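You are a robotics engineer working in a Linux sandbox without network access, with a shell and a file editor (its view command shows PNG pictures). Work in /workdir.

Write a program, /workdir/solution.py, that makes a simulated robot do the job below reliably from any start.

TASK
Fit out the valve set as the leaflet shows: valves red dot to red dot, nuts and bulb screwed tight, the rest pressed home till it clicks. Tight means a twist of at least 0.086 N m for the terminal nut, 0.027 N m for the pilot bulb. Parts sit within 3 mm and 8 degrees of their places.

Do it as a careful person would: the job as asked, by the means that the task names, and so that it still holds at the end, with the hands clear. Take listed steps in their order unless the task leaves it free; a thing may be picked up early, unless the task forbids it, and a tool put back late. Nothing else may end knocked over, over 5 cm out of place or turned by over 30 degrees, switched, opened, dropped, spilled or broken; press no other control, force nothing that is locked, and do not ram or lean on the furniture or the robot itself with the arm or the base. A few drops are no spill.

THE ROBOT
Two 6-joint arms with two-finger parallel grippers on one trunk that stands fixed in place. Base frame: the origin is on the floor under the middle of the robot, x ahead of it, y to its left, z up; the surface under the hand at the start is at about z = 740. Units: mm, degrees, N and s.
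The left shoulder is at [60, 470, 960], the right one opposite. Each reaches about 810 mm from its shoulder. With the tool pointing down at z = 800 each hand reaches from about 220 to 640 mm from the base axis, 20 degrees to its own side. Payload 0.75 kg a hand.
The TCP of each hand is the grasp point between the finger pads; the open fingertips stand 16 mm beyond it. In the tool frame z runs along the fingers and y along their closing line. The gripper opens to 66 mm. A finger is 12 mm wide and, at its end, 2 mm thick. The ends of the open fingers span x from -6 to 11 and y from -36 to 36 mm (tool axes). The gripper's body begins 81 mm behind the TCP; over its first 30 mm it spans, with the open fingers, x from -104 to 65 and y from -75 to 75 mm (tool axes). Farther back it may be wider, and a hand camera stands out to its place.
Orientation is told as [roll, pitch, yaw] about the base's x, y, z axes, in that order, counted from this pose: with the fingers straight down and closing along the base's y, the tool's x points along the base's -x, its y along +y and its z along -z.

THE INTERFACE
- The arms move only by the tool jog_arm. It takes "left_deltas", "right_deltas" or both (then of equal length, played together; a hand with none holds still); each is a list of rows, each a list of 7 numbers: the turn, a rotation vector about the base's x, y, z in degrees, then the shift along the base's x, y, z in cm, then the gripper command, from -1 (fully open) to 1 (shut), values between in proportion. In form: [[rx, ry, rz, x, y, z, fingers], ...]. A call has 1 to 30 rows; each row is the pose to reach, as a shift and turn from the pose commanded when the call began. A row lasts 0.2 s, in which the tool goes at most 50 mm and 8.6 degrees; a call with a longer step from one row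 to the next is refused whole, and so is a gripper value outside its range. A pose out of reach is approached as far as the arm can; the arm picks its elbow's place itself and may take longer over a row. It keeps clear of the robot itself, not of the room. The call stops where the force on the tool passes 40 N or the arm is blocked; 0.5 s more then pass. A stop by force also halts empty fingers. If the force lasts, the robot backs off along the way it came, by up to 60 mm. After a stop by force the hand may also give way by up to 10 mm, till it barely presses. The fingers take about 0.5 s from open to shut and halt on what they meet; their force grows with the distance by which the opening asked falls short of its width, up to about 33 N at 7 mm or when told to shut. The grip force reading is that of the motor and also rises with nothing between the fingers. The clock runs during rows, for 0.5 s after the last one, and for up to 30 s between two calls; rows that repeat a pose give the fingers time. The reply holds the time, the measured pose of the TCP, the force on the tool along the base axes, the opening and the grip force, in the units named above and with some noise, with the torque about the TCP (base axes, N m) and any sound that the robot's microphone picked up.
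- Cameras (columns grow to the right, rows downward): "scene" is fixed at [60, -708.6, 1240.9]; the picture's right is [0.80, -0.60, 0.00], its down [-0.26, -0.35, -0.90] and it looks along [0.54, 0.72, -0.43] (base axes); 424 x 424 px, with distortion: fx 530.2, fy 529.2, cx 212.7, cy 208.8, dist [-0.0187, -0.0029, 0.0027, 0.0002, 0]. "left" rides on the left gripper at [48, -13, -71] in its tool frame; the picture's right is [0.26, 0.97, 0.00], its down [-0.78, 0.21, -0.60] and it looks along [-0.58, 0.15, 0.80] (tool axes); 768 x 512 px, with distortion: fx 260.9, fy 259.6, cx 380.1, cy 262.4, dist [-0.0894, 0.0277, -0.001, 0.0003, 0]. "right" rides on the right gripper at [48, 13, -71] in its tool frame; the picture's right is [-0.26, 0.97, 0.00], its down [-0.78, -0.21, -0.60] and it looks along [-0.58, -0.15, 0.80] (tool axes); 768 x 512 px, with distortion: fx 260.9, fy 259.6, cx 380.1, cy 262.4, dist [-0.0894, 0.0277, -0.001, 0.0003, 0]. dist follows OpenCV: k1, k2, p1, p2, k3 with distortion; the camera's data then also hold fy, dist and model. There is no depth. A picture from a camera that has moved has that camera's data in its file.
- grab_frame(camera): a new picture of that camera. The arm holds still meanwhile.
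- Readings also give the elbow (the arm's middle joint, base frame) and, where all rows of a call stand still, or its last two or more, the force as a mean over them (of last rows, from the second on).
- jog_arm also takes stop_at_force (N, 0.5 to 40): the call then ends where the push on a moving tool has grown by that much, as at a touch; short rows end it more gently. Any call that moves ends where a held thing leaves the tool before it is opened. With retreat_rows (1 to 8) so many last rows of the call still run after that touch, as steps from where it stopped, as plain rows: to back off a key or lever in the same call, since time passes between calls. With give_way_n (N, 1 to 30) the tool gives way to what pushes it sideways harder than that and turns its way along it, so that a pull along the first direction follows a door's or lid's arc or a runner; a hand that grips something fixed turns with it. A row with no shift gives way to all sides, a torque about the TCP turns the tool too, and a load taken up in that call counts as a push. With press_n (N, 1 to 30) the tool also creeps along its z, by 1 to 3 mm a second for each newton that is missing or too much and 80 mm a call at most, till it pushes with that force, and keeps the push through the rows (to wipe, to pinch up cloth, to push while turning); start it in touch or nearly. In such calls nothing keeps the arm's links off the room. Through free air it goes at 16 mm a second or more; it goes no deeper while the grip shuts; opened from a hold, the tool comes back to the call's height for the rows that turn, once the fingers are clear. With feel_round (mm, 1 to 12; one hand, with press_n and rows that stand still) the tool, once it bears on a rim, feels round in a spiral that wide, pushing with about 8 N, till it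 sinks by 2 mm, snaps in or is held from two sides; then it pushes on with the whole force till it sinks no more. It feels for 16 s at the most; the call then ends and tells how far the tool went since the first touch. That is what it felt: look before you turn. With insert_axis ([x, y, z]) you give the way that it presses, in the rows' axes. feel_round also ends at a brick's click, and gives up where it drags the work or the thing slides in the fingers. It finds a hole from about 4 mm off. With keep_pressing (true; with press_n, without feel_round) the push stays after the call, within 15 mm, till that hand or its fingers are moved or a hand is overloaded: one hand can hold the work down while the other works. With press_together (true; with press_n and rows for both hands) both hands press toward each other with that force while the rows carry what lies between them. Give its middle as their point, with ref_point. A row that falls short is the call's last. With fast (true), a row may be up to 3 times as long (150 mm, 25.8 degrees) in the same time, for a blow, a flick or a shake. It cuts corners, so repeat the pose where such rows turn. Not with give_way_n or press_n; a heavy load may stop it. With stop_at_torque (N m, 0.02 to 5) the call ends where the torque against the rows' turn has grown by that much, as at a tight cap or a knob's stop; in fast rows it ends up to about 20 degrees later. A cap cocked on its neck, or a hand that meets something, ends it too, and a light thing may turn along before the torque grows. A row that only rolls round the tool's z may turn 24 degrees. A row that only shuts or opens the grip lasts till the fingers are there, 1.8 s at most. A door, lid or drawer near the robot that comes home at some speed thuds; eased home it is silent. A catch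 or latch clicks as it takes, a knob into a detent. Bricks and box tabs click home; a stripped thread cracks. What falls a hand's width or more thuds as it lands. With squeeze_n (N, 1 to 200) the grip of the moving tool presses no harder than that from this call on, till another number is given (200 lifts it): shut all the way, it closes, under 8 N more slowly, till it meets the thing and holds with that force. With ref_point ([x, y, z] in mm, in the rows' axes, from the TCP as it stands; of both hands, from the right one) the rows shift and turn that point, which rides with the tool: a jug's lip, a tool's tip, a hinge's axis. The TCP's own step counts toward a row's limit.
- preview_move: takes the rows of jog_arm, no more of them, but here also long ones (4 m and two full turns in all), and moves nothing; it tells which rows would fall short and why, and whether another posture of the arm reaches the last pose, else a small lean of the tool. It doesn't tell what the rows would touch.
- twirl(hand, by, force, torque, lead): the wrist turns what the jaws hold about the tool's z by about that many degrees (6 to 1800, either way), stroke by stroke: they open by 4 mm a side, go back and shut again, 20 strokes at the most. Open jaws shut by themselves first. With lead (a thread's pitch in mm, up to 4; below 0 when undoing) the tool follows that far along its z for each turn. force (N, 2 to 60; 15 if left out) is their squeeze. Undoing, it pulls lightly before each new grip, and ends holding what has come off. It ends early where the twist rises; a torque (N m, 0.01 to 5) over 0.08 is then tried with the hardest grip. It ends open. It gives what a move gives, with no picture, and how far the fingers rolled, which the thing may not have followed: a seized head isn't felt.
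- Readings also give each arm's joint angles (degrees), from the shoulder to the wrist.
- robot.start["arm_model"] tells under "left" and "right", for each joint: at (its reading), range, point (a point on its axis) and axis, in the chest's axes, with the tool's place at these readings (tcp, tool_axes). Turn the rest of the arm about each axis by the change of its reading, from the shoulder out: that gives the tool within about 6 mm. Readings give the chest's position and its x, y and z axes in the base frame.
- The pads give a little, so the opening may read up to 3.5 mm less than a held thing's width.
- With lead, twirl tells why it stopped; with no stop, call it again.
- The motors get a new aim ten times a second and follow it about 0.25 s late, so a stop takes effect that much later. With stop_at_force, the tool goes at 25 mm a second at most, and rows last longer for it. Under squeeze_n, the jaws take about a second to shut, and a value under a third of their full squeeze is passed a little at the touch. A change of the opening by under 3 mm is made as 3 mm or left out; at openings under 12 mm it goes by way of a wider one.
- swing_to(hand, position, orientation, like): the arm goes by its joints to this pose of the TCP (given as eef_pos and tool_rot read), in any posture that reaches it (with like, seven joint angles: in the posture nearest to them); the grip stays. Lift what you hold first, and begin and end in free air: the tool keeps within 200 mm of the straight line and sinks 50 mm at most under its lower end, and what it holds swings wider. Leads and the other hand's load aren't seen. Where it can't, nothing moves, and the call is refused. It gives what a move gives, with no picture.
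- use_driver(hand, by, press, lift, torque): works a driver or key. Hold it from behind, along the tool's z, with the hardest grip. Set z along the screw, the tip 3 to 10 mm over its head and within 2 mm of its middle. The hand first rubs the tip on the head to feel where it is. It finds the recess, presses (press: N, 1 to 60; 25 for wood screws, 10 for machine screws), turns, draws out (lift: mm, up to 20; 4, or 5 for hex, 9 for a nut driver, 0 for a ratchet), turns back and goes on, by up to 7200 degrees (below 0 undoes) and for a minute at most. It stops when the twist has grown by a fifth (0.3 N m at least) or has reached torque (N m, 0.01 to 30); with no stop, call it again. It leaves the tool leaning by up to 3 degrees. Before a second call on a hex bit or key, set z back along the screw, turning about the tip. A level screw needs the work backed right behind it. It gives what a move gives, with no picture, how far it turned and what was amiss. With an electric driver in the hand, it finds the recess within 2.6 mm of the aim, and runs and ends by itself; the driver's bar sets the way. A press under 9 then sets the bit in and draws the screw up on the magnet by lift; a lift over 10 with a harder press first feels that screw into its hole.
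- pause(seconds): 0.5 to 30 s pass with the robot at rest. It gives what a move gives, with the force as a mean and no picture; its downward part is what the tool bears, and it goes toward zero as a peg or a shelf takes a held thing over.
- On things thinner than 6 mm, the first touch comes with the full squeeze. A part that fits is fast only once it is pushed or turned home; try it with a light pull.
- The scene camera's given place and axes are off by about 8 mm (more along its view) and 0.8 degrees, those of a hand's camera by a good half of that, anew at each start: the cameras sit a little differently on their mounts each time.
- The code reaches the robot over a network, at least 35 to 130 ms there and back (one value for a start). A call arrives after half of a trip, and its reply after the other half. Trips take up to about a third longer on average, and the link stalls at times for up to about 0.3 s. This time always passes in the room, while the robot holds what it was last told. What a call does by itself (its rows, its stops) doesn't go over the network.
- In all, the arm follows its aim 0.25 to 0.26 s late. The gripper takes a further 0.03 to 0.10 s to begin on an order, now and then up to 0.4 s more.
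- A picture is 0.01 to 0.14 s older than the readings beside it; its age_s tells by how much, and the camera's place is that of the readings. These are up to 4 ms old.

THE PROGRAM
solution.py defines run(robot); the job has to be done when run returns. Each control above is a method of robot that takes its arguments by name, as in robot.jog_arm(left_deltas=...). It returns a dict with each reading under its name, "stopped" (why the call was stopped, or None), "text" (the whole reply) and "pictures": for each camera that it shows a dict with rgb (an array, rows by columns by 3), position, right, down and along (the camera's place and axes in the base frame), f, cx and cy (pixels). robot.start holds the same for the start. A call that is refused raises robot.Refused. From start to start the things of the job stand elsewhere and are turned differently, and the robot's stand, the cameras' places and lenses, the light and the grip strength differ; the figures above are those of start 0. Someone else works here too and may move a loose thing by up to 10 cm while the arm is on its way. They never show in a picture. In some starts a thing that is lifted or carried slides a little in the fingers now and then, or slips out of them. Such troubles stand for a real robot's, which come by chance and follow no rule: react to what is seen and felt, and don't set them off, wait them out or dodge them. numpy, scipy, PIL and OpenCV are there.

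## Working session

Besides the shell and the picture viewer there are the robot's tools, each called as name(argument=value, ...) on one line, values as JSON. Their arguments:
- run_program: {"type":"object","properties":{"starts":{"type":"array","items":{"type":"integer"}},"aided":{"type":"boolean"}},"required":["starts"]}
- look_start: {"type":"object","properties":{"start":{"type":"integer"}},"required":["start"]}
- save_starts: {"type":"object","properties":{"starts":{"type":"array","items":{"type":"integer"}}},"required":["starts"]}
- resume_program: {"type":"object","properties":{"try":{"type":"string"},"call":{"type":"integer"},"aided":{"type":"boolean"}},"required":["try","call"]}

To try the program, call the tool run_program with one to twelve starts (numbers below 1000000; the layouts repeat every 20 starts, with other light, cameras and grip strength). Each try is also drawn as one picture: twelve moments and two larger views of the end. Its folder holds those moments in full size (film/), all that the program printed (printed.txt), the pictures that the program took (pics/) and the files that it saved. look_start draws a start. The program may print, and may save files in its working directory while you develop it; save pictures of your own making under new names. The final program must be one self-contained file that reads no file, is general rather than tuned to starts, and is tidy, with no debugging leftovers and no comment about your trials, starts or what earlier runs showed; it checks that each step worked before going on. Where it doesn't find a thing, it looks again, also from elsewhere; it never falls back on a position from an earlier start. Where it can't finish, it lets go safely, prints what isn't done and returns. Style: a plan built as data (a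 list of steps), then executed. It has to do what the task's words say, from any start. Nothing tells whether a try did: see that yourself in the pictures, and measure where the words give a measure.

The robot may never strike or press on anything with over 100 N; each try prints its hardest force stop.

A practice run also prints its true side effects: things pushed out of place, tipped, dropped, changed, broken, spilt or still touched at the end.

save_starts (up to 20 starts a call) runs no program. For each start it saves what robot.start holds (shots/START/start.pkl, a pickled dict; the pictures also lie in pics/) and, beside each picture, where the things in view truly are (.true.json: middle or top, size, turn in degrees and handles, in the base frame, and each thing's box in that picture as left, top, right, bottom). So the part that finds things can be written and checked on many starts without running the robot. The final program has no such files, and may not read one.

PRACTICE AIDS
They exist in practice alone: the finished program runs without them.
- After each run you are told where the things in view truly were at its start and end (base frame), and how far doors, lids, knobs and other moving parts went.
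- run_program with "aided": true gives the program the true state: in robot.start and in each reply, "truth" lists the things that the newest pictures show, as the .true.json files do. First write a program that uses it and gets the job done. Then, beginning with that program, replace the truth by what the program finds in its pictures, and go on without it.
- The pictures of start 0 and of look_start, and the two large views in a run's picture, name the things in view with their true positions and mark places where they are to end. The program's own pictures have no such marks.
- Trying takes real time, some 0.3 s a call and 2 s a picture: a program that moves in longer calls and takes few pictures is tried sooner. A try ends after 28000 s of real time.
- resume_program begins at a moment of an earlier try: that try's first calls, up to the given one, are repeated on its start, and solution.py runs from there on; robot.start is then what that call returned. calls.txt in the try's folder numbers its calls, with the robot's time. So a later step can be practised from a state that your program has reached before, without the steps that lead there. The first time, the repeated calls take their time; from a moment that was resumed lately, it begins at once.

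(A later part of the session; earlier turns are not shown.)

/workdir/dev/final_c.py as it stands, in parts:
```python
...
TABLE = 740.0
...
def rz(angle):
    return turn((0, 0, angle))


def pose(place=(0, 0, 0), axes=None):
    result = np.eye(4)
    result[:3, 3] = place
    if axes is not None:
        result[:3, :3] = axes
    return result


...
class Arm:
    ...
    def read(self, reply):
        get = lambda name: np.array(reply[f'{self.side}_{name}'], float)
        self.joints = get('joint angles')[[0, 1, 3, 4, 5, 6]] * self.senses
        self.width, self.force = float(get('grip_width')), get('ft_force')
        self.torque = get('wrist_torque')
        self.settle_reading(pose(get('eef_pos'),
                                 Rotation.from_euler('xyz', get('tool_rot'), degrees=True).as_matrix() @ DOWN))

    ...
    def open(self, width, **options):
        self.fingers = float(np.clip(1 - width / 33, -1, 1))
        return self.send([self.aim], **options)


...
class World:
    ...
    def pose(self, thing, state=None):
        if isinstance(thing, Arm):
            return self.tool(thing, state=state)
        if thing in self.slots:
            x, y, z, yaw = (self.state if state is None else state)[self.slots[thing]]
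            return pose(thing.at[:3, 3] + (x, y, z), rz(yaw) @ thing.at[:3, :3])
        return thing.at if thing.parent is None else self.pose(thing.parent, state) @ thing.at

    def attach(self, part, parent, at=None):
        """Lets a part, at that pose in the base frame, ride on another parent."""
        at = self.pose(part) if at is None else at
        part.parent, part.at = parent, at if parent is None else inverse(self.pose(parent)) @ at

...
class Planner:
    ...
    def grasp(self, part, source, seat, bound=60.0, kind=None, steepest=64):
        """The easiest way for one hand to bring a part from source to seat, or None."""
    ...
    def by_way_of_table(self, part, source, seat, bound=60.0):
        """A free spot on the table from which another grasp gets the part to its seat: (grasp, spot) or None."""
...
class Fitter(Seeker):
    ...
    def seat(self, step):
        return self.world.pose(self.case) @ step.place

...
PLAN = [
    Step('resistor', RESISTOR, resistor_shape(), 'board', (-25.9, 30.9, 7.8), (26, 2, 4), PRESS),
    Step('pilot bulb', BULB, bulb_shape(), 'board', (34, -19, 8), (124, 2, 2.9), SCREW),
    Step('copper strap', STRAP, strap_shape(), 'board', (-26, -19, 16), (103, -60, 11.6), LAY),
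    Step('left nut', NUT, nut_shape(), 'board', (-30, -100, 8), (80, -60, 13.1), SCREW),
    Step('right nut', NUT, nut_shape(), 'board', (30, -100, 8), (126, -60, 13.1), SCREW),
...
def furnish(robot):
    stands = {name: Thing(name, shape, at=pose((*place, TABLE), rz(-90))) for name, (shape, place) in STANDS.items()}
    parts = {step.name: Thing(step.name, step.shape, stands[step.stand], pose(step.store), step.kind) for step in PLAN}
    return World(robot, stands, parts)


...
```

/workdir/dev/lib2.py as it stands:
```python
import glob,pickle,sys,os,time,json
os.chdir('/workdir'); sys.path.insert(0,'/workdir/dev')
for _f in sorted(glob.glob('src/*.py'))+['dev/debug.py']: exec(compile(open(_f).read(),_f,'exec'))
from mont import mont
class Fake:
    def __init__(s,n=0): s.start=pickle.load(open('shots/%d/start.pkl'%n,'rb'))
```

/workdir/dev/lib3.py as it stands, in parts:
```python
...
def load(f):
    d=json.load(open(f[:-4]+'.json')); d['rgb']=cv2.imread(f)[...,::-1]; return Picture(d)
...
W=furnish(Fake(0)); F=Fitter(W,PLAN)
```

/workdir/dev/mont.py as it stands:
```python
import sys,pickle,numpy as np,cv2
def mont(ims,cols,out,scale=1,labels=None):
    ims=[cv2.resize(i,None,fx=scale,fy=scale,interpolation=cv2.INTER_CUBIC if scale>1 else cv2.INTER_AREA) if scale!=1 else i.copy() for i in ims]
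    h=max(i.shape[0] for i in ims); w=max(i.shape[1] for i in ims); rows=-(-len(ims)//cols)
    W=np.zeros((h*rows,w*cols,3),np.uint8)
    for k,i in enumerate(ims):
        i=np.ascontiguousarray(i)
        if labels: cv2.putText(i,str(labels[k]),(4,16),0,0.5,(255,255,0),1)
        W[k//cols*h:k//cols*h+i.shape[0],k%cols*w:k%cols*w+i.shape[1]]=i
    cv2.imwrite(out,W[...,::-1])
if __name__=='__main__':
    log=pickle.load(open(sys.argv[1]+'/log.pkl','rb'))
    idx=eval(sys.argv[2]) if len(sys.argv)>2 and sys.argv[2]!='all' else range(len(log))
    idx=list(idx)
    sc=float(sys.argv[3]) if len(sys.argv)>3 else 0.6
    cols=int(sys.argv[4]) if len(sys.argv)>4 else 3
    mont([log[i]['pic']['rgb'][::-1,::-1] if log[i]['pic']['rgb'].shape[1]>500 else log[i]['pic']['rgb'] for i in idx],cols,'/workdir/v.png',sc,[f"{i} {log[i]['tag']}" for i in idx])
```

```bash
cd /workdir; sed -n '/===== resistor/,/===== pilot/p' runs/041_start811/log.txt | grep -v "glide\|track" | cut -c1-200 | head -90
```

```text
  [16] ===== resistor
  [16] STATE [ 204.07 -101.71  -48.21] tilt [0. 0.] yaw 1.67
  [16] grasp right 5.49 36.00 0
17 swing l t35.8 [329.3, 331.8, 990.4] F [3.5, -2.1, 0.1] T [0.0, -0.06, 0.04] w 65.9 0.0   
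18 jog_a r1 t36.8 [333.7, -324.9, 992.2] F [1.5, 1.4, -1.2] T [0.0, -0.05, -0.02] w 52.1 0.2   
19 swing r t38.4 [484.2, -248.2, 821.6] F [-4.9, -3.0, 2.0] T [-0.04, 0.05, -0.05] w 52.1 0.0   
  [20] creep
  [20] part resistor sup 0.47 n 100 score 13.81 [-0.07 -0.96  0.02  0.   -0.03  2.03]
  [20] part resistor sup 0.47 n 100 score 14.06 [-0.08 -0.99  0.08  0.   -0.05  2.1 ]
21 jog_a r5 t40.3 [485.0, -244.9, 781.7] F [1.4, 0.0, 2.0] T [-0.05, 0.04, -0.03] w 52.1 0.2   
  [22] part resistor sup 0.55 n 111 score 18.52 [-0.07  0.15  0.18 -0.    0.17 -2.41]
23 jog_a r4 t42.0 [484.6, -244.9, 767.0] F [-0.6, -1.4, 1.9] T [-0.02, 0.07, 0.03] w 52.1 0.1   
24 jog_a r1 t42.9 [485.0, -244.6, 766.9] F [1.2, 0.1, 3.6] T [-0.11, 0.09, -0.03] w 40.7 32.8 {'squeeze_n': 200.0}  
  [24] closed 40.70
25 jog_a r4 t44.3 [486.6, -243.4, 795.3] F [1.1, 0.1, -3.2] T [-0.02, -0.02, 0.03] w 40.7 33.2   
  [26] part resistor sup 0.67 n 105 score 25.97 [ 0.38  1.62 -0.08 -0.25  0.04  0.47]
  [26] held 0 depth 1.47 change [-0.59 -0.15 -0.24 -0.31  0.25 -0.35]
27 jog_a r6 t46.3 [487.1, -242.5, 865.6] F [0.9, -0.1, -3.1] T [0.05, -0.02, 0.02] w 40.7 32.8   
28 swing r t47.7 [550.2, -28.8, 863.8] F [-7.8, -7.0, 0.6] T [0.03, 0.03, 0.05] w 40.7 33.3   
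29 jog_a r4 t49.1 [553.0, -29.8, 847.5] F [-0.1, 1.0, 2.3] T [-0.11, 0.04, -0.02] w 40.7 33.3   
  [30] part resistor sup 0.64 n 105 score 24.78 [-0.03  0.38 -0.04 -0.05 -0.3   0.49]
  [30] held 0 depth 1.78 change [-0.14  0.1  -0.   -0.05  0.04 -0.57]
31 jog_a r4 t50.7 [552.8, -30.8, 828.2] F [-0.6, -0.6, 2.2] T [-0.04, 0.09, -0.02] w 40.7 33.3   
  [32] part resistor sup 0.66 n 106 score 25.74 [-0.02 -0.05  0.08 -0.04  0.14  0.17]
  [32] held 0 depth 1.70 change [-0.05  0.   -0.03 -0.21  0.05 -0.05]
33 jog_a r3 t52.1 [553.9, -31.8, 824.2] F [-6.3, -5.7, 1.7] T [-0.03, -0.03, 0.08] w 40.7 33.1   
  [33] FOOT 11.50 [-1.25  0.43 10.6 ] probe [0. 0.] drift [0. 0. 0.]
34 jog_a r3 t53.3 [554.7, -32.0, 819.9] F [-6.5, -5.9, 2.2] T [-0.03, 0.0, 0.0] w 40.7 32.7   
  [34] FOOT 8.00 [-0.47  0.21  6.3 ] probe [0. 0.] drift [-0.75  0.26  0.  ]
35 jog_a r3 t54.5 [554.8, -30.6, 819.3] F [-3.5, -2.6, 3.6] T [0.09, 0.03, 0.24] w 40.7 32.9   
  [35] FOOT 4.50 [-0.26  1.71  5.73] probe [0. 0.] drift [-1.03  0.39  0.  ]
36 jog_a r3 t55.6 [554.7, -30.4, 818.7] F [-2.0, 0.3, 7.0] T [-0.12, 0.11, 0.19] w 40.7 32.6   
  [36] FOOT 1.00 [-0.21  1.89  5.18] probe [0. 0.] drift [-1.03  0.39  0.  ]
  [36] push 10 5.18 [-0.24  1.89] steer [0. 0.] [-2.   0.3  7. ]
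37 jog_a r3 t56.8 [554.5, -30.1, 818.0] F [-3.8, -3.8, 11.2] T [0.15, -0.19, 0.24] w 40.7 33.1   
  [37] push 14 4.48 [-0.44  2.18] steer [ 0.   -0.59] [-3.8 -3.8 11.2]
38 jog_a r3 t57.9 [554.6, -30.1, 817.8] F [1.9, 2.9, 15.3] T [-0.03, -0.09, 0.13] w 40.7 33.0   
  [38] push 18 4.27 [-0.35  2.19] steer [ 0.   -1.34] [ 1.9  2.9 15.3]
39 jog_a r3 t59.1 [554.6, -30.6, 816.1] F [5.8, 7.9, 18.4] T [-0.16, -0.04, 0.08] w 40.7 32.9   
  [39] push 22 2.60 [-0.28  1.71] steer [ 0.   -2.08] [ 5.8  7.9 18.4]
40 jog_a r3 t60.2 [554.6, -30.6, 816.0] F [3.1, 7.3, 21.4] T [-0.1, -0.13, 0.1] w 40.7 32.9   
  [40] push 26 2.51 [-0.24  1.72] steer [ 0.   -2.59] [ 3.1  7.3 21.4]
41 jog_a r3 t61.4 [554.7, -30.6, 815.8] F [5.7, 8.8, 26.9] T [-0.25, -0.07, 0.05] w 40.7 32.9   
  [41] push 30 2.31 [-0.18  1.69] steer [ 0.  -3.1] [ 5.7  8.8 26.9]
42 jog_a r3 t62.6 [554.7, -30.6, 815.6] F [1.8, 5.7, 29.0] T [-0.1, -0.14, 0.3] w 40.7 33.1   
  [42] pushed [-0.17  1.69  2.11]
43 jog_a r4 t63.9 [554.5, -30.6, 816.5] F [0.3, 1.4, 2.7] T [-0.24, -0.08, -0.02] w 40.7 33.0   
  [44] part resistor sup 0.75 n 97 score 30.26 [ 0.04  0.05 -0.01  0.02 -0.09 -0.19]
  [44] held 0 depth 1.76 change [-0.01 -0.03 -0.01  0.18 -0.02  0.1 ]
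  [44] STATE [-1.37 -0.27  3.09] tilt [-0.59 -0.62] yaw 0.69
45 jog_a r2 t65.1 [554.4, -30.7, 816.5] F [-0.7, 0.1, 0.7] T [0.02, 0.01, 0.12] w 40.7 33.3   
46 jog_a r1 t66.1 [554.4, -30.7, 816.6] F [0.6, 1.0, -0.3] T [0.07, 0.02, 0.02] w 51.9 0.1   
47 jog_a r4 t67.5 [553.4, -30.7, 845.6] F [2.4, 1.5, -2.4] T [0.07, -0.06, 0.01] w 51.9 0.0   
48 swing r t68.3 [554.8, -28.1, 856.6] F [-4.5, -4.2, -0.7] T [0.05, -0.06, -0.02] w 51.9 0.0   
49 jog_a r1 t69.3 [555.1, -28.4, 856.6] F [-4.1, -3.7, 0.2] T [0.04, -0.03, 0.02] w 16.8 0.0   
  [50] part resistor sup 0.67 n 112 score 27.24 [ 0.23  0.32 -0.39 -0.42 -0.63 -0.84]
  [50] SEATED [-1.14  0.05  2.71  0.2  -1.22 -0.15]
  [50] landing [-0.12  1.39] [-1.14  0.05  2.71  0.2  -1.22 -0.15]
51 jog_a r4 t71.1 [555.1, -30.1, 837.1] F [-1.1, -0.7, 1.7] T [0.02, -0.02, 0.04] w 16.8 0.1   
52 jog_a r3 t72.2 [556.5, -29.9, 837.3] F [-4.7, -6.1, 1.5] T [-0.02, 0.02, 0.02] w 16.8 0.0   
53 jog_a r3 t73.4 [557.5, -28.9, 836.1] F [-0.9, -1.7, 2.1] T [-0.09, 0.09, 0.0] w 16.8 0.1   
54 jog_a r4 t74.8 [558.5, -29.5, 864.3] F [-0.1, -0.2, -2.8] T [0.08, -0.07, 0.01] w 16.8 0.0   
  [54] TROUBLE the resistor does not click home
55 jog_a r2 t75.7 [558.7, -29.7, 865.2] F [2.9, 3.5, 0.1] T [-0.09, 0.07, -0.06] w 16.8 0.2   
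56 jog_a r4 t77.1 [557.8, -29.8, 899.5] F [0.4, 0.0, -3.6] T [0.03, -0.08, -0.01] w 16.8 0.1   
  [56] STATE [-1.14  0.05  2.71] tilt [-1.22 -0.2 ] yaw -0.15
  [56] grasp right 4.97 36.00 0
57 jog_a r1 t78.1 [557.0, -28.9, 900.4] F [4.6, 5.2, -2.1] T [-0.03, 0.03, -0.02] w 51.9 0.1   
58 swing r t79.0 [555.7, -32.2, 842.8] F [0.8, 0.2, 2.0] T [-0.04, 0.07, -0.03] w 51.9 0.1   
  [59] creep
  [59] part resistor sup 0.67 n 110 score 27.09 [-0.18  0.   -0.02 -0.    0.14 -0.15]
60 jog_a r3 t80.7 [554.0, -31.0, 827.1] F [1.5, 0.0, 1.2] T [0.0, 0.08, -0.01] w 51.9 0.1   
  [61] creep
  [61] creep
  [61] creep
  [61] part resistor sup 0.70 n 105 score 27.96 [ 0.23  0.39  0.18 -0.    0.09 -0.07]
62 jog_a r3 t82.1 [554.5, -29.1, 816.3] F [0.1, -0.2, 2.2] T [-0.11, 0.01, 0.0] w 51.9 0.2   
63 jog_a r3 t83.3 [554.3, -29.1, 815.6] F [-0.7, 0.0, 1.9] T [-0.1, 0.02, -0.03] w 51.9 0.0   
64 jog_a r1 t84.8 [554.7, -30.6, 814.7] F [-6.0, -6.1, 4.6] T [-0.08, -0.08, -0.05] w 40.7 32.6 {'squeeze_n': 200.0}  
  [64] closed 40.70
65 jog_a r4 t86.2 [555.5, -31.2, 844.9] F [-0.6, -0.3, -2.1] T [0.05, -0.05, 0.01] w 40.7 32.5   
  [66] creep
  [66] creep
  [66] part resistor sup 0.57 n 107 score 20.58 [ 0.46  0.71 -0.97  0.25 -0.04  0.19]
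  [66] held 0 depth 1.12 change [ 0.55 -0.28  0.23 -0.08 -0.25 -0.18]
67 swing r t87.3 [550.3, -31.1, 846.7] F [-3.0, -3.7, -0.5] T [0.05, -0.04, 0.0] w 40.7 33.1   
  [68] part resistor sup 0.58 n 107 score 21.59 [-0.09 -0.23  0.08  0.01  0.07  0.47]
  [68] held 0 depth 0.87 change [ 0.02  0.04  0.01 -0.33 -0.01 -0.34]
69 jog_a r4 t89.0 [552.9, -33.6, 828.7] F [-2.5, -1.8, 2.2] T [-0.09, 0.05, -0.01] w 40.7 33.3   
  [70] part resistor sup 0.65 n 107 score 25.47 [-0.03  0.02  0.05 -0.05  0.25 -0.06]
```

```bash
cd /workdir; cat dev/lib3.py
```

```text
exec(open('/workdir/dev/lib2.py').read())
def load(f):
    d=json.load(open(f[:-4]+'.json')); d['rgb']=cv2.imread(f)[...,::-1]; return Picture(d)
def snaps(run):
    with open('runs/%s/snaps.pkl'%run,'rb') as f:
        while True:
            try: yield pickle.load(f)
            except EOFError: return
def pics(run):
    return sorted((g for g in glob.glob('runs/%s/pics/*.png'%run) if not os.path.basename(g).startswith('000')),key=lambda g:int(os.path.basename(g).split('_')[0]))
_note=note; note=lambda tag,*a: _note(tag,*a) if tag=='trust' else None
_cal=World.calibrate; World.calibrate=lambda *a:True
W=furnish(Fake(0)); F=Fitter(W,PLAN)
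```

```bash
cd /workdir; cat dev/lib2.py | head -40; ls shots/5000 shots/5000/pics; python - <<'E'
import json,glob,numpy as np
for s in range(5000,5020):
    things={}
    for f in glob.glob(f'shots/{s}/pics/*.true.json')+glob.glob(f'shots/{s}/*.true.json'):
        d=json.load(open(f))
        d=d if isinstance(d,list) else d.get('things',d)
        for t in d: things.setdefault(t.get('name'),t)
    if s==5000: print(list(things.values())[0])
    g=lambda n:(np.round(things[n].get('middle')[:2]).tolist(),round(things[n].get('turn',things[n].get('turned',0)))) if n in things else None
    print(s,g('valve set case'),g('copper strap'),g('yellow coil'))
E
```

```text
import glob,pickle,sys,os,time,json
os.chdir('/workdir'); sys.path.insert(0,'/workdir/dev')
for _f in sorted(glob.glob('src/*.py'))+['dev/debug.py']: exec(compile(open(_f).read(),_f,'exec'))
from mont import mont
class Fake:
    def __init__(s,n=0): s.start=pickle.load(open('shots/%d/start.pkl'%n,'rb'))
shots/5000:
pics
start.pkl

shots/5000/pics:
000_left.json
000_left.png
000_left.true.json
000_right.json
000_right.png
000_right.true.json
000_scene.json
000_scene.png
000_scene.true.json
{'name': 'valve set case', 'centre': [566.0, -2.0, 777.0], 'size': [308.0, 198.0, 75.0], 'yaw': -86.0, 'tilt': 0, 'foot_top_z': [740.0, 815.0], 'box': [121, 201, 214, 284]}Traceback (most recent call last):
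  File "<stdin>", line 10, in <module>
  File "<stdin>", line 9, in <lambda>
TypeError: 'NoneType' object is not subscriptable
```

```bash
cd /workdir; python - <<'E'
import json,glob,numpy as np
for s in range(5000,5020):
    things={}
    for f in glob.glob(f'shots/{s}/pics/*.true.json'):
        d=json.load(open(f))
        d=d if isinstance(d,list) else d.get('things',d)
        for t in d: things.setdefault(t.get('name'),t)
    g=lambda n:(np.round(things[n]['centre'][:2]).tolist(),round(things[n]['yaw'])) if n in things else None
    print(s,g('valve set case'),g('copper strap'),g('yellow coil'))
E
```

```text
5000 ([566.0, -2.0], -86) ([504.0, -246.0], -94) ([500.0, 294.0], -85)
5001 ([573.0, -6.0], -91) ([512.0, -256.0], -80) ([585.0, 320.0], -84)
5002 ([502.0, -97.0], -95) ([537.0, -328.0], -86) ([514.0, 211.0], -106)
5003 ([507.0, -1.0], -95) ([508.0, -238.0], -88) ([510.0, 285.0], -97)
5004 ([483.0, -4.0], -97) ([559.0, -269.0], -78) ([542.0, 298.0], -74)
5005 ([501.0, 2.0], -90) ([574.0, -264.0], -92) ([515.0, 322.0], -111)
5006 ([547.0, 3.0], -86) ([488.0, -229.0], -93) ([563.0, 306.0], -80)
5007 ([562.0, 6.0], -89) ([523.0, -273.0], -75) ([546.0, 314.0], -66)
5008 ([543.0, 4.0], -94) ([494.0, -222.0], -92) ([568.0, 323.0], -91)
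5009 ([498.0, -2.0], -87) ([526.0, -263.0], -114) ([532.0, 326.0], -99)
5010 ([533.0, -1.0], -79) ([479.0, -254.0], -110) ([490.0, 319.0], -90)
5011 ([559.0, -8.0], -84) ([433.0, -254.0], -83) ([477.0, 307.0], -72)
5012 ([557.0, 2.0], -92) ([471.0, -245.0], -86) ([476.0, 292.0], -78)
5013 ([524.0, 8.0], -87) ([447.0, -240.0], -99) ([431.0, 292.0], -91)
5014 ([495.0, 4.0], -91) ([500.0, -239.0], -94) ([497.0, 286.0], -93)
5015 ([558.0, 8.0], -86) ([552.0, -248.0], -107) ([516.0, 313.0], -106)
5016 ([506.0, -10.0], -95) ([525.0, -243.0], -82) ([517.0, 281.0], -92)
5017 ([575.0, 2.0], -83) ([557.0, -251.0], -80) ([530.0, 323.0], -116)
5018 ([492.0, -3.0], -85) ([543.0, -251.0], -83) ([500.0, 282.0], -86)
5019 ([489.0, 5.0], -88) ([472.0, -248.0], -77) ([527.0, 317.0], -92)
```

```bash
cd /workdir; cat > dev/t50.py <<'E'
exec(open('/workdir/dev/lib3.py').read())
rng=np.random.default_rng(int(sys.argv[1]))
def layout():
    dy=rng.choice([0,0,0,-100,100,50,-50])
    cy=rng.uniform(-12,12); by=rng.uniform(-26,26); ry_=rng.uniform(-28,28)
    return dict(case=(rng.uniform(480,590),dy+rng.uniform(-10,10),cy),
      board=(rng.uniform(450,600),dy-252-abs(by)*1.2-rng.uniform(0,25),by),
      rack=(rng.uniform(430,595),dy+252+abs(ry_)*1.2+rng.uniform(0,25),ry_))
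t0=time.time()
while time.time()-t0<500:
    L=layout(); W=furnish(Fake(0)); F=Fitter(W,PLAN); P=F.planner
    for n,(x,y,a) in L.items(): W.stands[n].at=pose((x,y,TABLE),rz(-90+a))
    out=[]
    for step in PLAN:
        part=W.parts[step.name]; src=W.pose(part); seat=F.seat(step); kind=part.kind
        g=P.grasp(part,src,seat); c=g.cost if g else 99; tag=''
        if kind.stands and (g is None or g.cost>8):
            d=P.by_way_of_table(part,src,seat,g.cost-3 if g else 60)
            if d:
                g2=P.grasp(part,d[1],seat); c=d[0].cost+g2.cost; tag='t'
        if c==99:
            g=P.grasp(part,src,seat,kind=kind.makeshift); tag='M%.0f'%g.cost if g else 'NONE'
        if c>16: out.append('%s:%.0f%s'%(step.name,c,tag))
        W.attach(part,W.stands['case'],seat)
    print({k:np.round(v).astype(int).tolist() for k,v in L.items()},out,flush=True)
E
(python dev/t50.py 1 > /tmp/a1.txt 2>&1 &); timeout 570 python dev/t50.py 2 > /tmp/a2.txt 2>&1; cat /tmp/a1.txt /tmp/a2.txt | cut -c1-260
```

```text
{'case': [514, -102, 11], 'board': [574, -384, -19], 'rack': [521, 183, 25]} ['green coil:99M16', 'yellow coil:99NONE']
{'case': [567, -104, 6], 'board': [518, -358, 2], 'rack': [497, 169, -10]} ['green coil:99NONE', 'yellow coil:99NONE']
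{'case': [588, -91, 6], 'board': [559, -379, -11], 'rack': [476, 157, -1]} ['green coil:99NONE', 'yellow coil:99NONE']
{'case': [549, 6, 11], 'board': [542, -276, 1], 'rack': [437, 291, -22]} []
{'case': [545, -55, -11], 'board': [576, -324, 7], 'rack': [514, 245, 20]} []
{'case': [567, -106, -8], 'board': [570, -377, 17], 'rack': [443, 186, 10]} ['yellow coil:99NONE']
{'case': [481, 103, 9], 'board': [558, -175, -1], 'rack': [477, 373, -13]} []
{'case': [497, -50, 3], 'board': [584, -332, 16], 'rack': [527, 234, 26]} []
{'case': [553, -105, 10], 'board': [565, -378, 17], 'rack': [567, 179, 22]} ['green coil:99NONE', 'yellow coil:99NONE']
{'case': [515, 104, 8], 'board': [477, -183, -17], 'rack': [431, 367, -7]} ['resistor:99NONE']
{'case': [560, -97, -9], 'board': [515, -382, 7], 'rack': [534, 180, -7]} ['yellow coil:99NONE']
{'case': [590, -5, -4], 'board': [489, -257, 2], 'rack': [473, 291, -17]} []
{'case': [553, -1, -9], 'board': [538, -281, -6], 'rack': [550, 266, -4]} []
{'case': [502, 96, -1], 'board': [497, -168, -7], 'rack': [525, 403, -22]} ['resistor:99NONE']
{'case': [581, -46, 7], 'board': [525, -320, 13], 'rack': [511, 214, 5]} ['yellow coil:99NONE', 'second valve:16t']
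{'case': [512, 55, -9], 'board': [529, -206, 0], 'rack': [589, 331, 16]} ['resistor:99NONE']
{'case': [501, 48, 8], 'board': [485, -246, -20], 'rack': [494, 342, 13]} []
{'case': [514, -2, 3], 'board': [591, -269, 10], 'rack': [593, 272, 1]} []
{'case': [535, 40, 3], 'board': [524, -234, -6], 'rack': [477, 329, -7]} []
{'case': [482, -4, -1], 'board': [600, -277, -15], 'rack': [570, 294, 23]} []
{'case': [483, -1, 3], 'board': [506, -272, -7], 'rack': [451, 275, 15]} []
{'case': [547, 57, 1], 'board': [560, -224, -6], 'rack': [477, 341, 16]} ['resistor:99NONE']
{'case': [565, 51, -10], 'board': [542, -232, 24], 'rack': [461, 322, 2]} ['resistor:99NONE']
{'case': [497, 0, 2], 'board': [472, -291, -18], 'rack': [476, 286, 25]} []
{'case': [530, 9, -8], 'board': [593, -291, -16], 'rack': [541, 276, 2]} []
{'case': [520, -8, 11], 'board': [540, -288, -25], 'rack': [474, 285, -21]} []
{'case': [484, 99, 6], 'board': [553, -165, 8], 'rack': [494, 360, 6]} []
{'case': [531, 8, -10], 'board': [497, -270, -15], 'rack': [566, 259, -5]} []
{'case': [495, -2, 11], 'board': [501, -290, 13], 'rack': [499, 265, -9]} []
{'case': [492, -1, 10], 'board': [464, -275, 6], 'rack': [532, 279, -21]} []
{'case': [556, 93, 7], 'board': [454, -180, 22], 'rack': [589, 380, 10]} ['resistor:99NONE']
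{'case': [487, 43, 11], 'board': [492, -225, -8], 'rack': [522, 332, 14]} []
{'case': [572, -9, 2], 'board': [508, -295, 24], 'rack': [532, 261, -2]} []
{'case': [544, -9, -2], 'board': [458, -285, 23], 'rack': [453, 287, 8]} []
{'case': [485, -9, -3], 'board': [462, -286, -23], 'rack': [525, 282, 8]} []
{'case': [562, -7, -6], 'board': [571, -286, -11], 'rack': [459, 289, 18]} []
{'case': [533, 1, -6], 'board': [482, -272, 0], 'rack': [476, 276, 1]} []
{'case': [533, -2, 0], 'board': [543, -277, -10], 'rack': [436, 295, -18]} []
{'case': [553, 93, 8], 'board': [516, -183, 16], 'rack': [534, 390, 24]} ['resistor:99NONE']
{'case': [540, -1, 4], 'board': [468, -295, -15], 'rack': [544, 283, -8]} []
{'case': [502, -50, 11], 'board': [508, -337, 16], 'rack': [471, 237, 27]} []
{'case': [589, -2, -1], 'board': [495, -281, 7], 'rack': [507, 267, -6]} []
{'case': [511, 104, 11], 'board': [483, -189, 24], 'rack': [519, 372, 8]} ['resistor:99NONE']
{'case': [548, -9, -4], 'board': [464, -287, 25], 'rack': [594, 292, -18]} []
{'case': [526, 4, -11], 'board': [496, -276, 9], 'rack': [473, 266, -3]} []
{'case': [526, -51, 1], 'board': [570, -339, -18], 'rack': [523, 239, -13]} []
{'case': [541, 1, -10], 'board': [470, -277, -6], 'rack': [522, 287, -20]} []
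{'case': [498, 8, 10], 'board': [474, -293, 19], 'rack': [482, 280, -16]} []
{'case': [559, -2, 10], 'board': [493, -307, -26], 'rack': [474, 293, -19]} []
{'case': [560, -94, 11], 'board': [491, -384, 14], 'rack': [562, 188, 12]} ['green coil:99NONE', 'yellow coil:99NONE']
{'case': [530, 108, 10], 'board': [513, -184, -21], 'rack': [433, 368, -7]} ['resistor:99NONE']
{'case': [514, -49, 7], 'board': [504, -354, -25], 'rack': [464, 239, -19]} []
{'case': [567, 54, 10], 'board': [513, -226, 19], 'rack': [458, 345, -20]} []
{'case': [562, 47, -10], 'board': [463, -223, -10], 'rack': [484, 336, -14]} ['resistor:99NONE']
{'case': [561, -102, 5], 'board': [523, -366, 2], 'rack': [574, 182, 22]} ['green coil:99NONE', 'yellow coil:99NONE']
{'case': [546, 0, -2], 'board': [512, -271, 2], 'rack': [484, 271, -4]} []
{'case': [586, 10, -9], 'board': [456, -283, -9], 'rack': [584, 304, 25]} ['resistor:99NONE']
{'case': [543, 56, 5], 'board': [525, -219, 9], 'rack': [446, 339, 12]} []
{'case': [546, 55, -5], 'board': [478, -223, 16], 'rack': [475, 346, -23]} ['resistor:99NONE']
{'case': [554, -2, 1], 'board': [545, -298, -18], 'rack': [543, 266, -4]} []
{'case': [565, -4, -4], 'board': [589, -264, 1], 'rack': [544, 281, 22]} []
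{'case': [555, 7, -9], 'board': [547, -281, -16], 'rack': [515, 293, 22]} []
{'case': [571, -100, -1], 'board': [554, -385, 20], 'rack': [516, 165, 6]} ['yellow coil:99NONE']
{'case': [530, -42, -10], 'board': [575, -340, -24], 'rack': [591, 230, 11]} []
{'case': [500, 2, -2], 'board': [467, -271, -16], 'rack': [567, 277, -18]} []
{'case': [535, 59, -1], 'board': [563, -217, -1], 'rack': [532, 323, 7]} ['resistor:99NONE']
{'case': [485, -104, -7], 'board': [589, -383, 10], 'rack': [432, 163, 3]} []
{'case': [486, -40, -12], 'board': [517, -330, 17], 'rack': [438, 238, -22]} []
{'case': [503, -51, 1], 'board': [495, -348, -26], 'rack': [477, 248, -20]} []
{'case': [542, 5, 11], 'board': [460, -284, -23], 'rack': [505, 288, -16]} []
{'case': [587, -48, 9], 'board': [463, -327, 15], 'rack': [532, 242, -25]} ['yellow coil:99NONE', 'second valve:17t']
{'case': [540, -44, -1], 'board': [511, -345, 16], 'rack': [530, 248, 18]} []
{'case': [501, 51, 9], 'board': [493, -208, 3], 'rack': [431, 339, 12]} []
{'case': [531, 6, 4], 'board': [468, -295, -15], 'rack': [586, 274, -14]} []
{'case': [532, -98, -3], 'board': [544, -382, 10], 'rack': [577, 186, -23]} ['yellow coil:99NONE']
{'case': [586, 104, -8], 'board': [561, -183, -6], 'rack': [474, 363, 4]} ['resistor:99NONE', 'condenser:99NONE']
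{'case': [497, 100, -5], 'board': [552, -174, 8], 'rack': [581, 401, 25]} ['resistor:99NONE']
{'case': [487, 7, 9], 'board': [594, -277, -20], 'rack': [560, 291, -17]} []
{'case': [488, -95, -6], 'board': [456, -383, 11], 'rack': [477, 182, -15]} []
{'case': [519, -56, 9], 'board': [521, -323, -13], 'rack': [562, 219, -2]} ['yellow coil:99NONE']
{'case': [561, -55, 11], 'board': [452, -334, -8], 'rack': [588, 218, 10]} ['yellow coil:99NONE']
{'case': [589, 9, -8], 'board': [598, -262, -4], 'rack': [529, 269, 5]} ['resistor:99NONE']
{'case': [490, -7, -10], 'board': [457, -288, -17], 'rack': [511, 268, -8]} []
{'case': [583, -3, 1], 'board': [547, -262, -4], 'rack': [585, 278, 9]} []
{'case': [514, 56, -6], 'board': [519, -230, -18], 'rack': [499, 330, -18]} ['resistor:99NONE']
{'case': [516, -6, 6], 'board': [561, -284, -23], 'rack': [480, 268, -12]} []
{'case': [482, -54, -3], 'board': [567, -333, 8], 'rack': [488, 242, -16]} []
{'case': [528, 44, -11], 'board': [584, -211, 1], 'rack': [586, 321, -14]} ['resistor:99NONE']
{'case': [534, -9, -1], 'board': [497, -283, 11], 'rack': [447, 274, -9]} []
{'case': [570, -96, -6], 'board': [507, -383, -17], 'rack': [550, 193, -21]} ['yellow coil:99NONE']
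{'case': [540, 96, 10], 'board': [518, -171, -1], 'rack': [521, 379, 9]} ['resistor:99NONE']
{'case': [494, -44, 0], 'board': [588, -351, 24], 'rack': [487, 230, 15]} []
{'case': [565, 3, -11], 'board': [577, -270, -1], 'rack': [467, 296, 20]} []
{'case': [490, 5, -3], 'board': [466, -298, 20], 'rack': [498, 283, -10]} []
{'case': [547, -7, 1], 'board': [496, -272, 9], 'rack': [532, 280, -21]} []
{'case': [530, -4, -8], 'board': [554, -281, 15], 'rack': [481, 288, 12]} []
{'case': [555, 55, 7], 'board': [582, -232, 6], 'rack': [472, 316, 8]} []
{'case': [569, 9, 10], 'board': [577, -283, -15], 'rack': [492, 295, -16]} []
{'case': [481, 8, 3], 'board': [485, -287, -25], 'rack': [526, 278, -17]} []
{'case': [507, 58, 1], 'board': [510, -243, 23], 'rack': [484, 351, 20]} []
{'case': [491, 101, 6], 'board': [600, -174, 6], 'rack': [462, 366, 11]} ['resistor:99NONE']
{'case': [485, 3, -4], 'board': [582, -278, 13], 'rack': [533, 290, -27]} []
{'case': [496, -92, -1], 'board': [547, -372, -15], 'rack': [462, 176, -3]} ['yellow coil:18']
{'case': [554, 1, -3], 'board': [576, -271, -12], 'rack': [554, 305, -27]} []
{'case': [551, -59, 6], 'board': [463, -316, -3], 'rack': [450, 244, -25]} ['yellow coil:99NONE']
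{'case': [590, 41, 8], 'board': [513, -240, -17], 'rack': [551, 329, 17]} ['resistor:99M12', 'left nut:17']
{'case': [547, 7, -3], 'board': [550, -273, -16], 'rack': [525, 262, 1]} []
{'case': [567, 41, 5], 'board': [452, -253, -24], 'rack': [578, 317, 9]} []
{'case': [517, -42, -2], 'board': [542, -327, 1], 'rack': [533, 227, -2]} []
{'case': [481, -45, 0], 'board': [471, -327, -1], 'rack': [437, 224, 4]} []
{'case': [515, -104, 1], 'board': [554, -402, -21], 'rack': [446, 184, 17]} ['yellow coil:99NONE']
{'case': [546, 42, 4], 'board': [473, -220, -12], 'rack': [505, 353, 24]} []
{'case': [527, -2, -8], 'board': [472, -291, -15], 'rack': [509, 279, 4]} []
{'case': [573, 4, -11], 'board': [528, -259, -2], 'rack': [543, 283, -7]} ['resistor:99NONE']
{'case': [504, -94, 11], 'board': [572, -374, 5], 'rack': [559, 177, -10]} ['yellow coil:99NONE']
{'case': [545, 53, 8], 'board': [480, -238, 10], 'rack': [563, 323, -14]} []
{'case': [572, 0, -12], 'board': [459, -285, 23], 'rack': [473, 293, -18]} ['resistor:99NONE']
{'case': [537, -9, -3], 'board': [596, -291, -19], 'rack': [503, 286, 25]} []
{'case': [558, 55, -10], 'board': [580, -241, 23], 'rack': [564, 322, 14]} ['resistor:99NONE']
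{'case': [492, 108, 5], 'board': [584, -170, 13], 'rack': [527, 376, -16]} ['resistor:99NONE']
{'case': [511, 106, 10], 'board': [550, -171, 8], 'rack': [512, 376, 14]} ['resistor:99NONE']
```

```bash
cd /workdir; cat src/30_models.py; cat dev/x_first.py; cat dev/x_tilt.py
```

```text
# ----------------------------------------------------------------------------------------
# The things of the job. Each one's frame lies in the middle of its underside, z up.
# A colour is red, green, blue and how far it can be relied on.
# ----------------------------------------------------------------------------------------
BENCH, BEECH, WALNUT = (155, 120, 92, 0.5), (198, 148, 98, 1), (75, 40, 28, 0.6)
MAROON, BLACK, CHARCOAL, HOLE = (78, 46, 43, 0.6), (38, 37, 39, 0.8), (28, 27, 30, 1), (12, 12, 12, 1)
NICKEL, BRASS, COPPER, MIRROR = (185, 180, 175, 0.8), (200, 150, 55, 0.7), (175, 80, 42, 0.8), (130, 110, 90, 0)
CHINA, IVORY, OPAL, BAKELITE = (205, 195, 185, 1), (205, 190, 165, 1), (220, 208, 200, 0.5), (50, 42, 38, 0.8)
RED, ORANGE, BLUE = (215, 60, 55, 1), (215, 100, 50, 1), (70, 90, 170, 0.8)
GREEN, YELLOW, CRIMSON = (50, 115, 65, 1), (185, 155, 55, 1), (150, 45, 45, 1)

PANEL = 52.3
VALVE_PINS = ((-8, -2), (8, -2), (0, 9), (0, -9))


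def around(middle, half):
    return middle - half, middle + half


def case_shape():
    shape, sockets = Shape(), PANEL + 13
    shape.box((-154, 154), (-99, 99), (0, 12), WALNUT, gap=12, rounded=3)
    shape.hull(list(itertools.product((-147, 147), (-92, 92), (12, PANEL - 3))), WALNUT)
    shape.box((-145.1, 145.1), (-90.4, 90.4), (PANEL - 3, PANEL), MAROON, gap=6, rounded=3, foot=False)
    for place in itertools.product((-140, 140), (-84.4, 84.4)):
        shape.disc(place, 2.6, PANEL + 0.5, NICKEL)
    for x in (-108, -36, 36, 108):
        shape.box(around(x, 19.1), (37.8, 79.9), (PANEL, sockets), BLACK, rounded=3, gap=3)
        for dx, dy in VALVE_PINS:
            shape.disc((x + dx, 62.3 + dy), 4.03, sockets, NICKEL)
        shape.disc((x, 42.5), 2.9, sockets, RED)
    for x in (-120, -74, -28, 78):
        shape.box(around(x, 8.15), around(2, 17.15), (PANEL, sockets), BLACK, rounded=2, gap=3)
        for y in around(2, 9):
            shape.disc((x, y), 4.03, sockets, NICKEL)
    for x in around(26, 16.5):
        shape.box(around(x, 3), around(2, 6.56), (PANEL, PANEL + 3.7), BRASS)
        for y in around(2, 7.93):
            shape.box(around(x, 3), around(y, 1.37), (PANEL, PANEL + 10), BRASS)
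    shape.lathe((124, 2), [(11.1, PANEL), (11.1, PANEL + 2.6)], CHINA)
    shape.lathe((124, 2), [(8.45, PANEL + 2.6), (8.45, PANEL + 12.7)], BRASS)
    for place, top in (((-115, -58), 21.5), ((-57, -58), 21.5), ((-4, -60), 13.75), ((34, -60), 13.75)):
        shape.lathe(place, [(8.05, PANEL), (8.05, PANEL + 1.9)], NICKEL, [1])
        shape.lathe(place, [(2.9, PANEL + 1.9), (2.9, PANEL + top - 2), (2.06, PANEL + top)], BRASS, [0, 2])
    for place in ((80, -60), (126, -60)):
        shape.lathe(place, [(8, PANEL), (8, PANEL + 11.6)], BRASS)
        shape.lathe(place, [(2.48, PANEL + 11.6), (2.48, PANEL + 21.8), (1.6, PANEL + 22.8)], BRASS, [2])
    return shape.done()


def board_shape():
    shape = Shape().box((-59.7, 59.9), (-121.9, 126.8), (0, 8), BEECH, gap=4)
    shape.lathe((34, -19), [(11.05, 8), (11.05, 17.4)], BEECH, [1])
    for side in (-1, 1):
        shape.box(around(32.1 + side * 7.5, 4.45), around(31, 23), (8, 21.3), BEECH, gap=4)
        shape.box(around(-25.9, 20), around(30.9 + side * 7.75, 1.95), (8, 10.6), BEECH, gap=4, foot=False)
        for y in around(-19, 9):
            shape.box(around(-26 + side * 14, 4.75), around(y, 2.9), (8, 15.6), BEECH, gap=4, foot=False)
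    return shape.done()


def rack_shape():
    shape = Shape().box((-63.1, 57.1), (-125.1, 125.1), (0, 8), BEECH, gap=6)
    for x in ((-63.1, -38.9), (-27.2, 14), (35.7, 57.1)):
        shape.box(x, (-125.1, 125.1), (8, 18.8), BEECH, gap=4, foot=False)
    return shape.done()


def resistor_shape():
    shape, frame = Shape(), pose((0, 0, 6), ry(90))
    shape.lathe(frame, [(6.08, -13.9), (6.08, 13.9)], ORANGE, [])
    for ends in ((-21.1, -13.9), (13.9, 21.1)):
        shape.lathe(frame, [(5.95, z) for z in ends], NICKEL)
    return shape.done()


def bulb_shape():
    dome = [(8 * np.cos(a * RAD), 25.5 + 6 * np.sin(a * RAD)) for a in (0, 22, 45, 68, 85)]
    shape = Shape().lathe((0, 0), [(3.9, 0), (5.1, 1.3), (5.1, 12.5)], BRASS, [])
    return shape.lathe((0, 0), [(4.9, 12.5), (8, 16.1)] + dome, OPAL, []).done()


def strap_shape():
    shape, across = Shape(), (-6.05, 6.05)
    shape.box((-10.2, 10.2), across, (7.7, 9.1), COPPER, foot=False)
    for side in (-1, 1):
        shape.lathe((23 * side, 0), [(8.05, 0.8), (8.05, 1.6)], COPPER, [1], outline=False)
        shape.disc((23 * side, 0), 2.78, 1.6, (90, 65, 45, 0.3))
        shape.box(around(15.2 * side, 5), across, (0.8, 1.6), COPPER, foot=False)
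        slope = ((10.2, 1.6), (8.7, 0.8), (10.2, 9.1), (8.7, 7.7))
        riser = shape.hull([(side * x, y, z) for x, z in slope for y in across], COPPER)
        for y in across:
            shape.line((10.2 * side, y, 1.6), (10.2 * side, y, 9.1), riser)
    return shape.done()


def nut_shape():
    return Shape().lathe((0, 0), [(9.35, 0), (9.35, 11.25)], BRASS).disc((0, 0), 2.68, 11.25, HOLE).done()


def knob_shape():
    return Shape().lathe((0, 0), [(10.4, 0), (10.4, 13.85), (8.05, 17.2)], IVORY).done()


def wheel_shape():
    profile = [(24.25, 0), (24.25, 0.5), (14, 4.5), (14.1, 4.5), (14.15, 16.1), (12.45, 19.5)]
    return Shape().lathe((0, 0), profile, BLACK, [1, 5]).done()


def condenser_shape():
    shape = Shape().box((-8, 8), (-17, 17), (12.8, 44.9), IVORY, rounded=2)
    shape.box((-8.1, 8.1), (-17.1, 17.1), (33.3, 36.45), BLACK, rounded=2)
    for y in (-9, 9):
        shape.lathe((0, y), [(2, 0), (2, 12.8)], NICKEL, [0])
    return shape.done()


def coil_shape(colour):
    shape, frame = Shape(), pose((0, 0, 52), ry(90))
    shape.lathe(frame, [(25, -6.9), (25, 6.9)], colour)
    shape.lathe(frame, [(13.2, -7), (13.2, 7)], BAKELITE, outline=False)
    shape.box((-7, 7), (-15.6, 15.6), (12.2, 29.1), BAKELITE)
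    for y in (-9, 9):
        shape.lathe((0, y), [(2, 0), (2, 12.2)], NICKEL, [0])
    return shape.done()


def valve_shape(colour):
    shape = Shape().lathe((0, 0), [(14.5, 12), (14.5, 36.5)], MIRROR)
    shape.lathe((0, 0), [(14.4, 36.5), (14.85, 43.6), (18.85, 56.15), (20.05, 69.2), (15.35, 79.4), (10.8, 83.4)],
                colour, [])
    shape.lathe((0, 0), [(2, 83.4), (1, 87)], colour, [], outline=False)
    shape.disc(pose((0, -10.47, 83.5), rx(23.5)), 2.77, 0.3, RED).disc(pose((0, -14.5, 23.1), rx(90)), 2.74, 0.1, RED)
    for place in VALVE_PINS:
        shape.lathe(place, [(1.8, 0), (1.8, 12)], NICKEL, [0])
    return shape.done()


def finger_corners(side, width):
    """In the tool's frame: the corners of a finger's inner face, and those of its back."""
    inner = [(x, side * (width / 2 + 0.1 * (16.2 - z)), z)
             for x, z in ((7.93, 16.45), (-1.98, 16.55), (-29.44, -59), (18.64, -59), (18.64, -38))]
    back = [(x, side * (width / 2 + y), z)
            for x, y, z in ((7.93, 1.8, 16.45), (-1.98, 1.8, 16.55), (-29.44, 25, -59), (19.72, 25, -59),
                            (19.72, 28.7, -44))]
    return np.array(inner), np.array(back)


def jaws_shape(width):
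    shape = Shape()
    for side in (-1, 1):
        inner, back = finger_corners(side, width)
        finger = shape.hull(np.r_[inner, back], CHARCOAL)
        for a, b, part, gap, trim in ((inner[1], inner[2], 0.85, 1, 1.5), (back[0], back[4], 0.85, 1, 1.5),
                                      (inner[0], inner[1], 1, 1, 1), (inner[0], inner[4], 0.8, 2, 1)):
            shape.line(a, a + part * (b - a), finger, gap, trim)
        shape.lathe(pose((16.26, side * width / 2, -49.04), rx(-90 * side)), [(10.49, 7.5), (10.49, 26.19)],
                    CHARCOAL, [1], gap=0.7, outline=False)
        shape.hull([(x, side * (width / 2 + y), z) for x in (-17, 21) for y in (8, 26) for z in (-59, -75)], CHARCOAL)
    return shape.done()
def run(robot):
    F=Fitter(furnish(robot),PLAN); F.survey(FIRST_LOOKS,CLOSE_LOOKS)
    for st in PLAN[:2]:
        note('=====',st.name,F)
        try: F.carry_out(st)
        except Trouble as t: print('FAILED',st.name,t); break
    F.withdraw()
def tell(F,robot,st,tag):
    robot.grab_frame(camera=F.arm.side); T=robot.truth; T=T['things'] if isinstance(T,dict) else T
    seat=F.seat(st); mid=carry(seat,(0,0,43.5))
    v=min((t for t in T if 'valve' in t['name'] and 'case' not in t['name'] and 'rack' not in t['name']),key=lambda t:norm(np.array(t['centre'])-mid))
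    c=[t for t in T if 'case' in t['name']][0]
    off=rz(-c['yaw'])@(np.array(v['centre'])-c['centre'])-np.r_[st.seat[:2],0]
    note('TRUE',st.name,tag,off,'tilt',v['tilt'],'c',v['centre'],v['foot_top_z'],'case',c['centre'][:2],c['yaw'])
def run(robot):
    F=Fitter(furnish(robot),PLAN); F.survey(FIRST_LOOKS,CLOSE_LOOKS); W=F.world
    see=F.seen_off_middle
    def spy(step):
        r=see(step); tell(F,robot,step,'true'); return r
    F.seen_off_middle=spy
    for st in PLAN[-4:]:
        note('=====',st.name,F)
        try: F.carry_out(st)
        except Trouble as t: print('FAILED',st.name,t); break
    F.withdraw()
```

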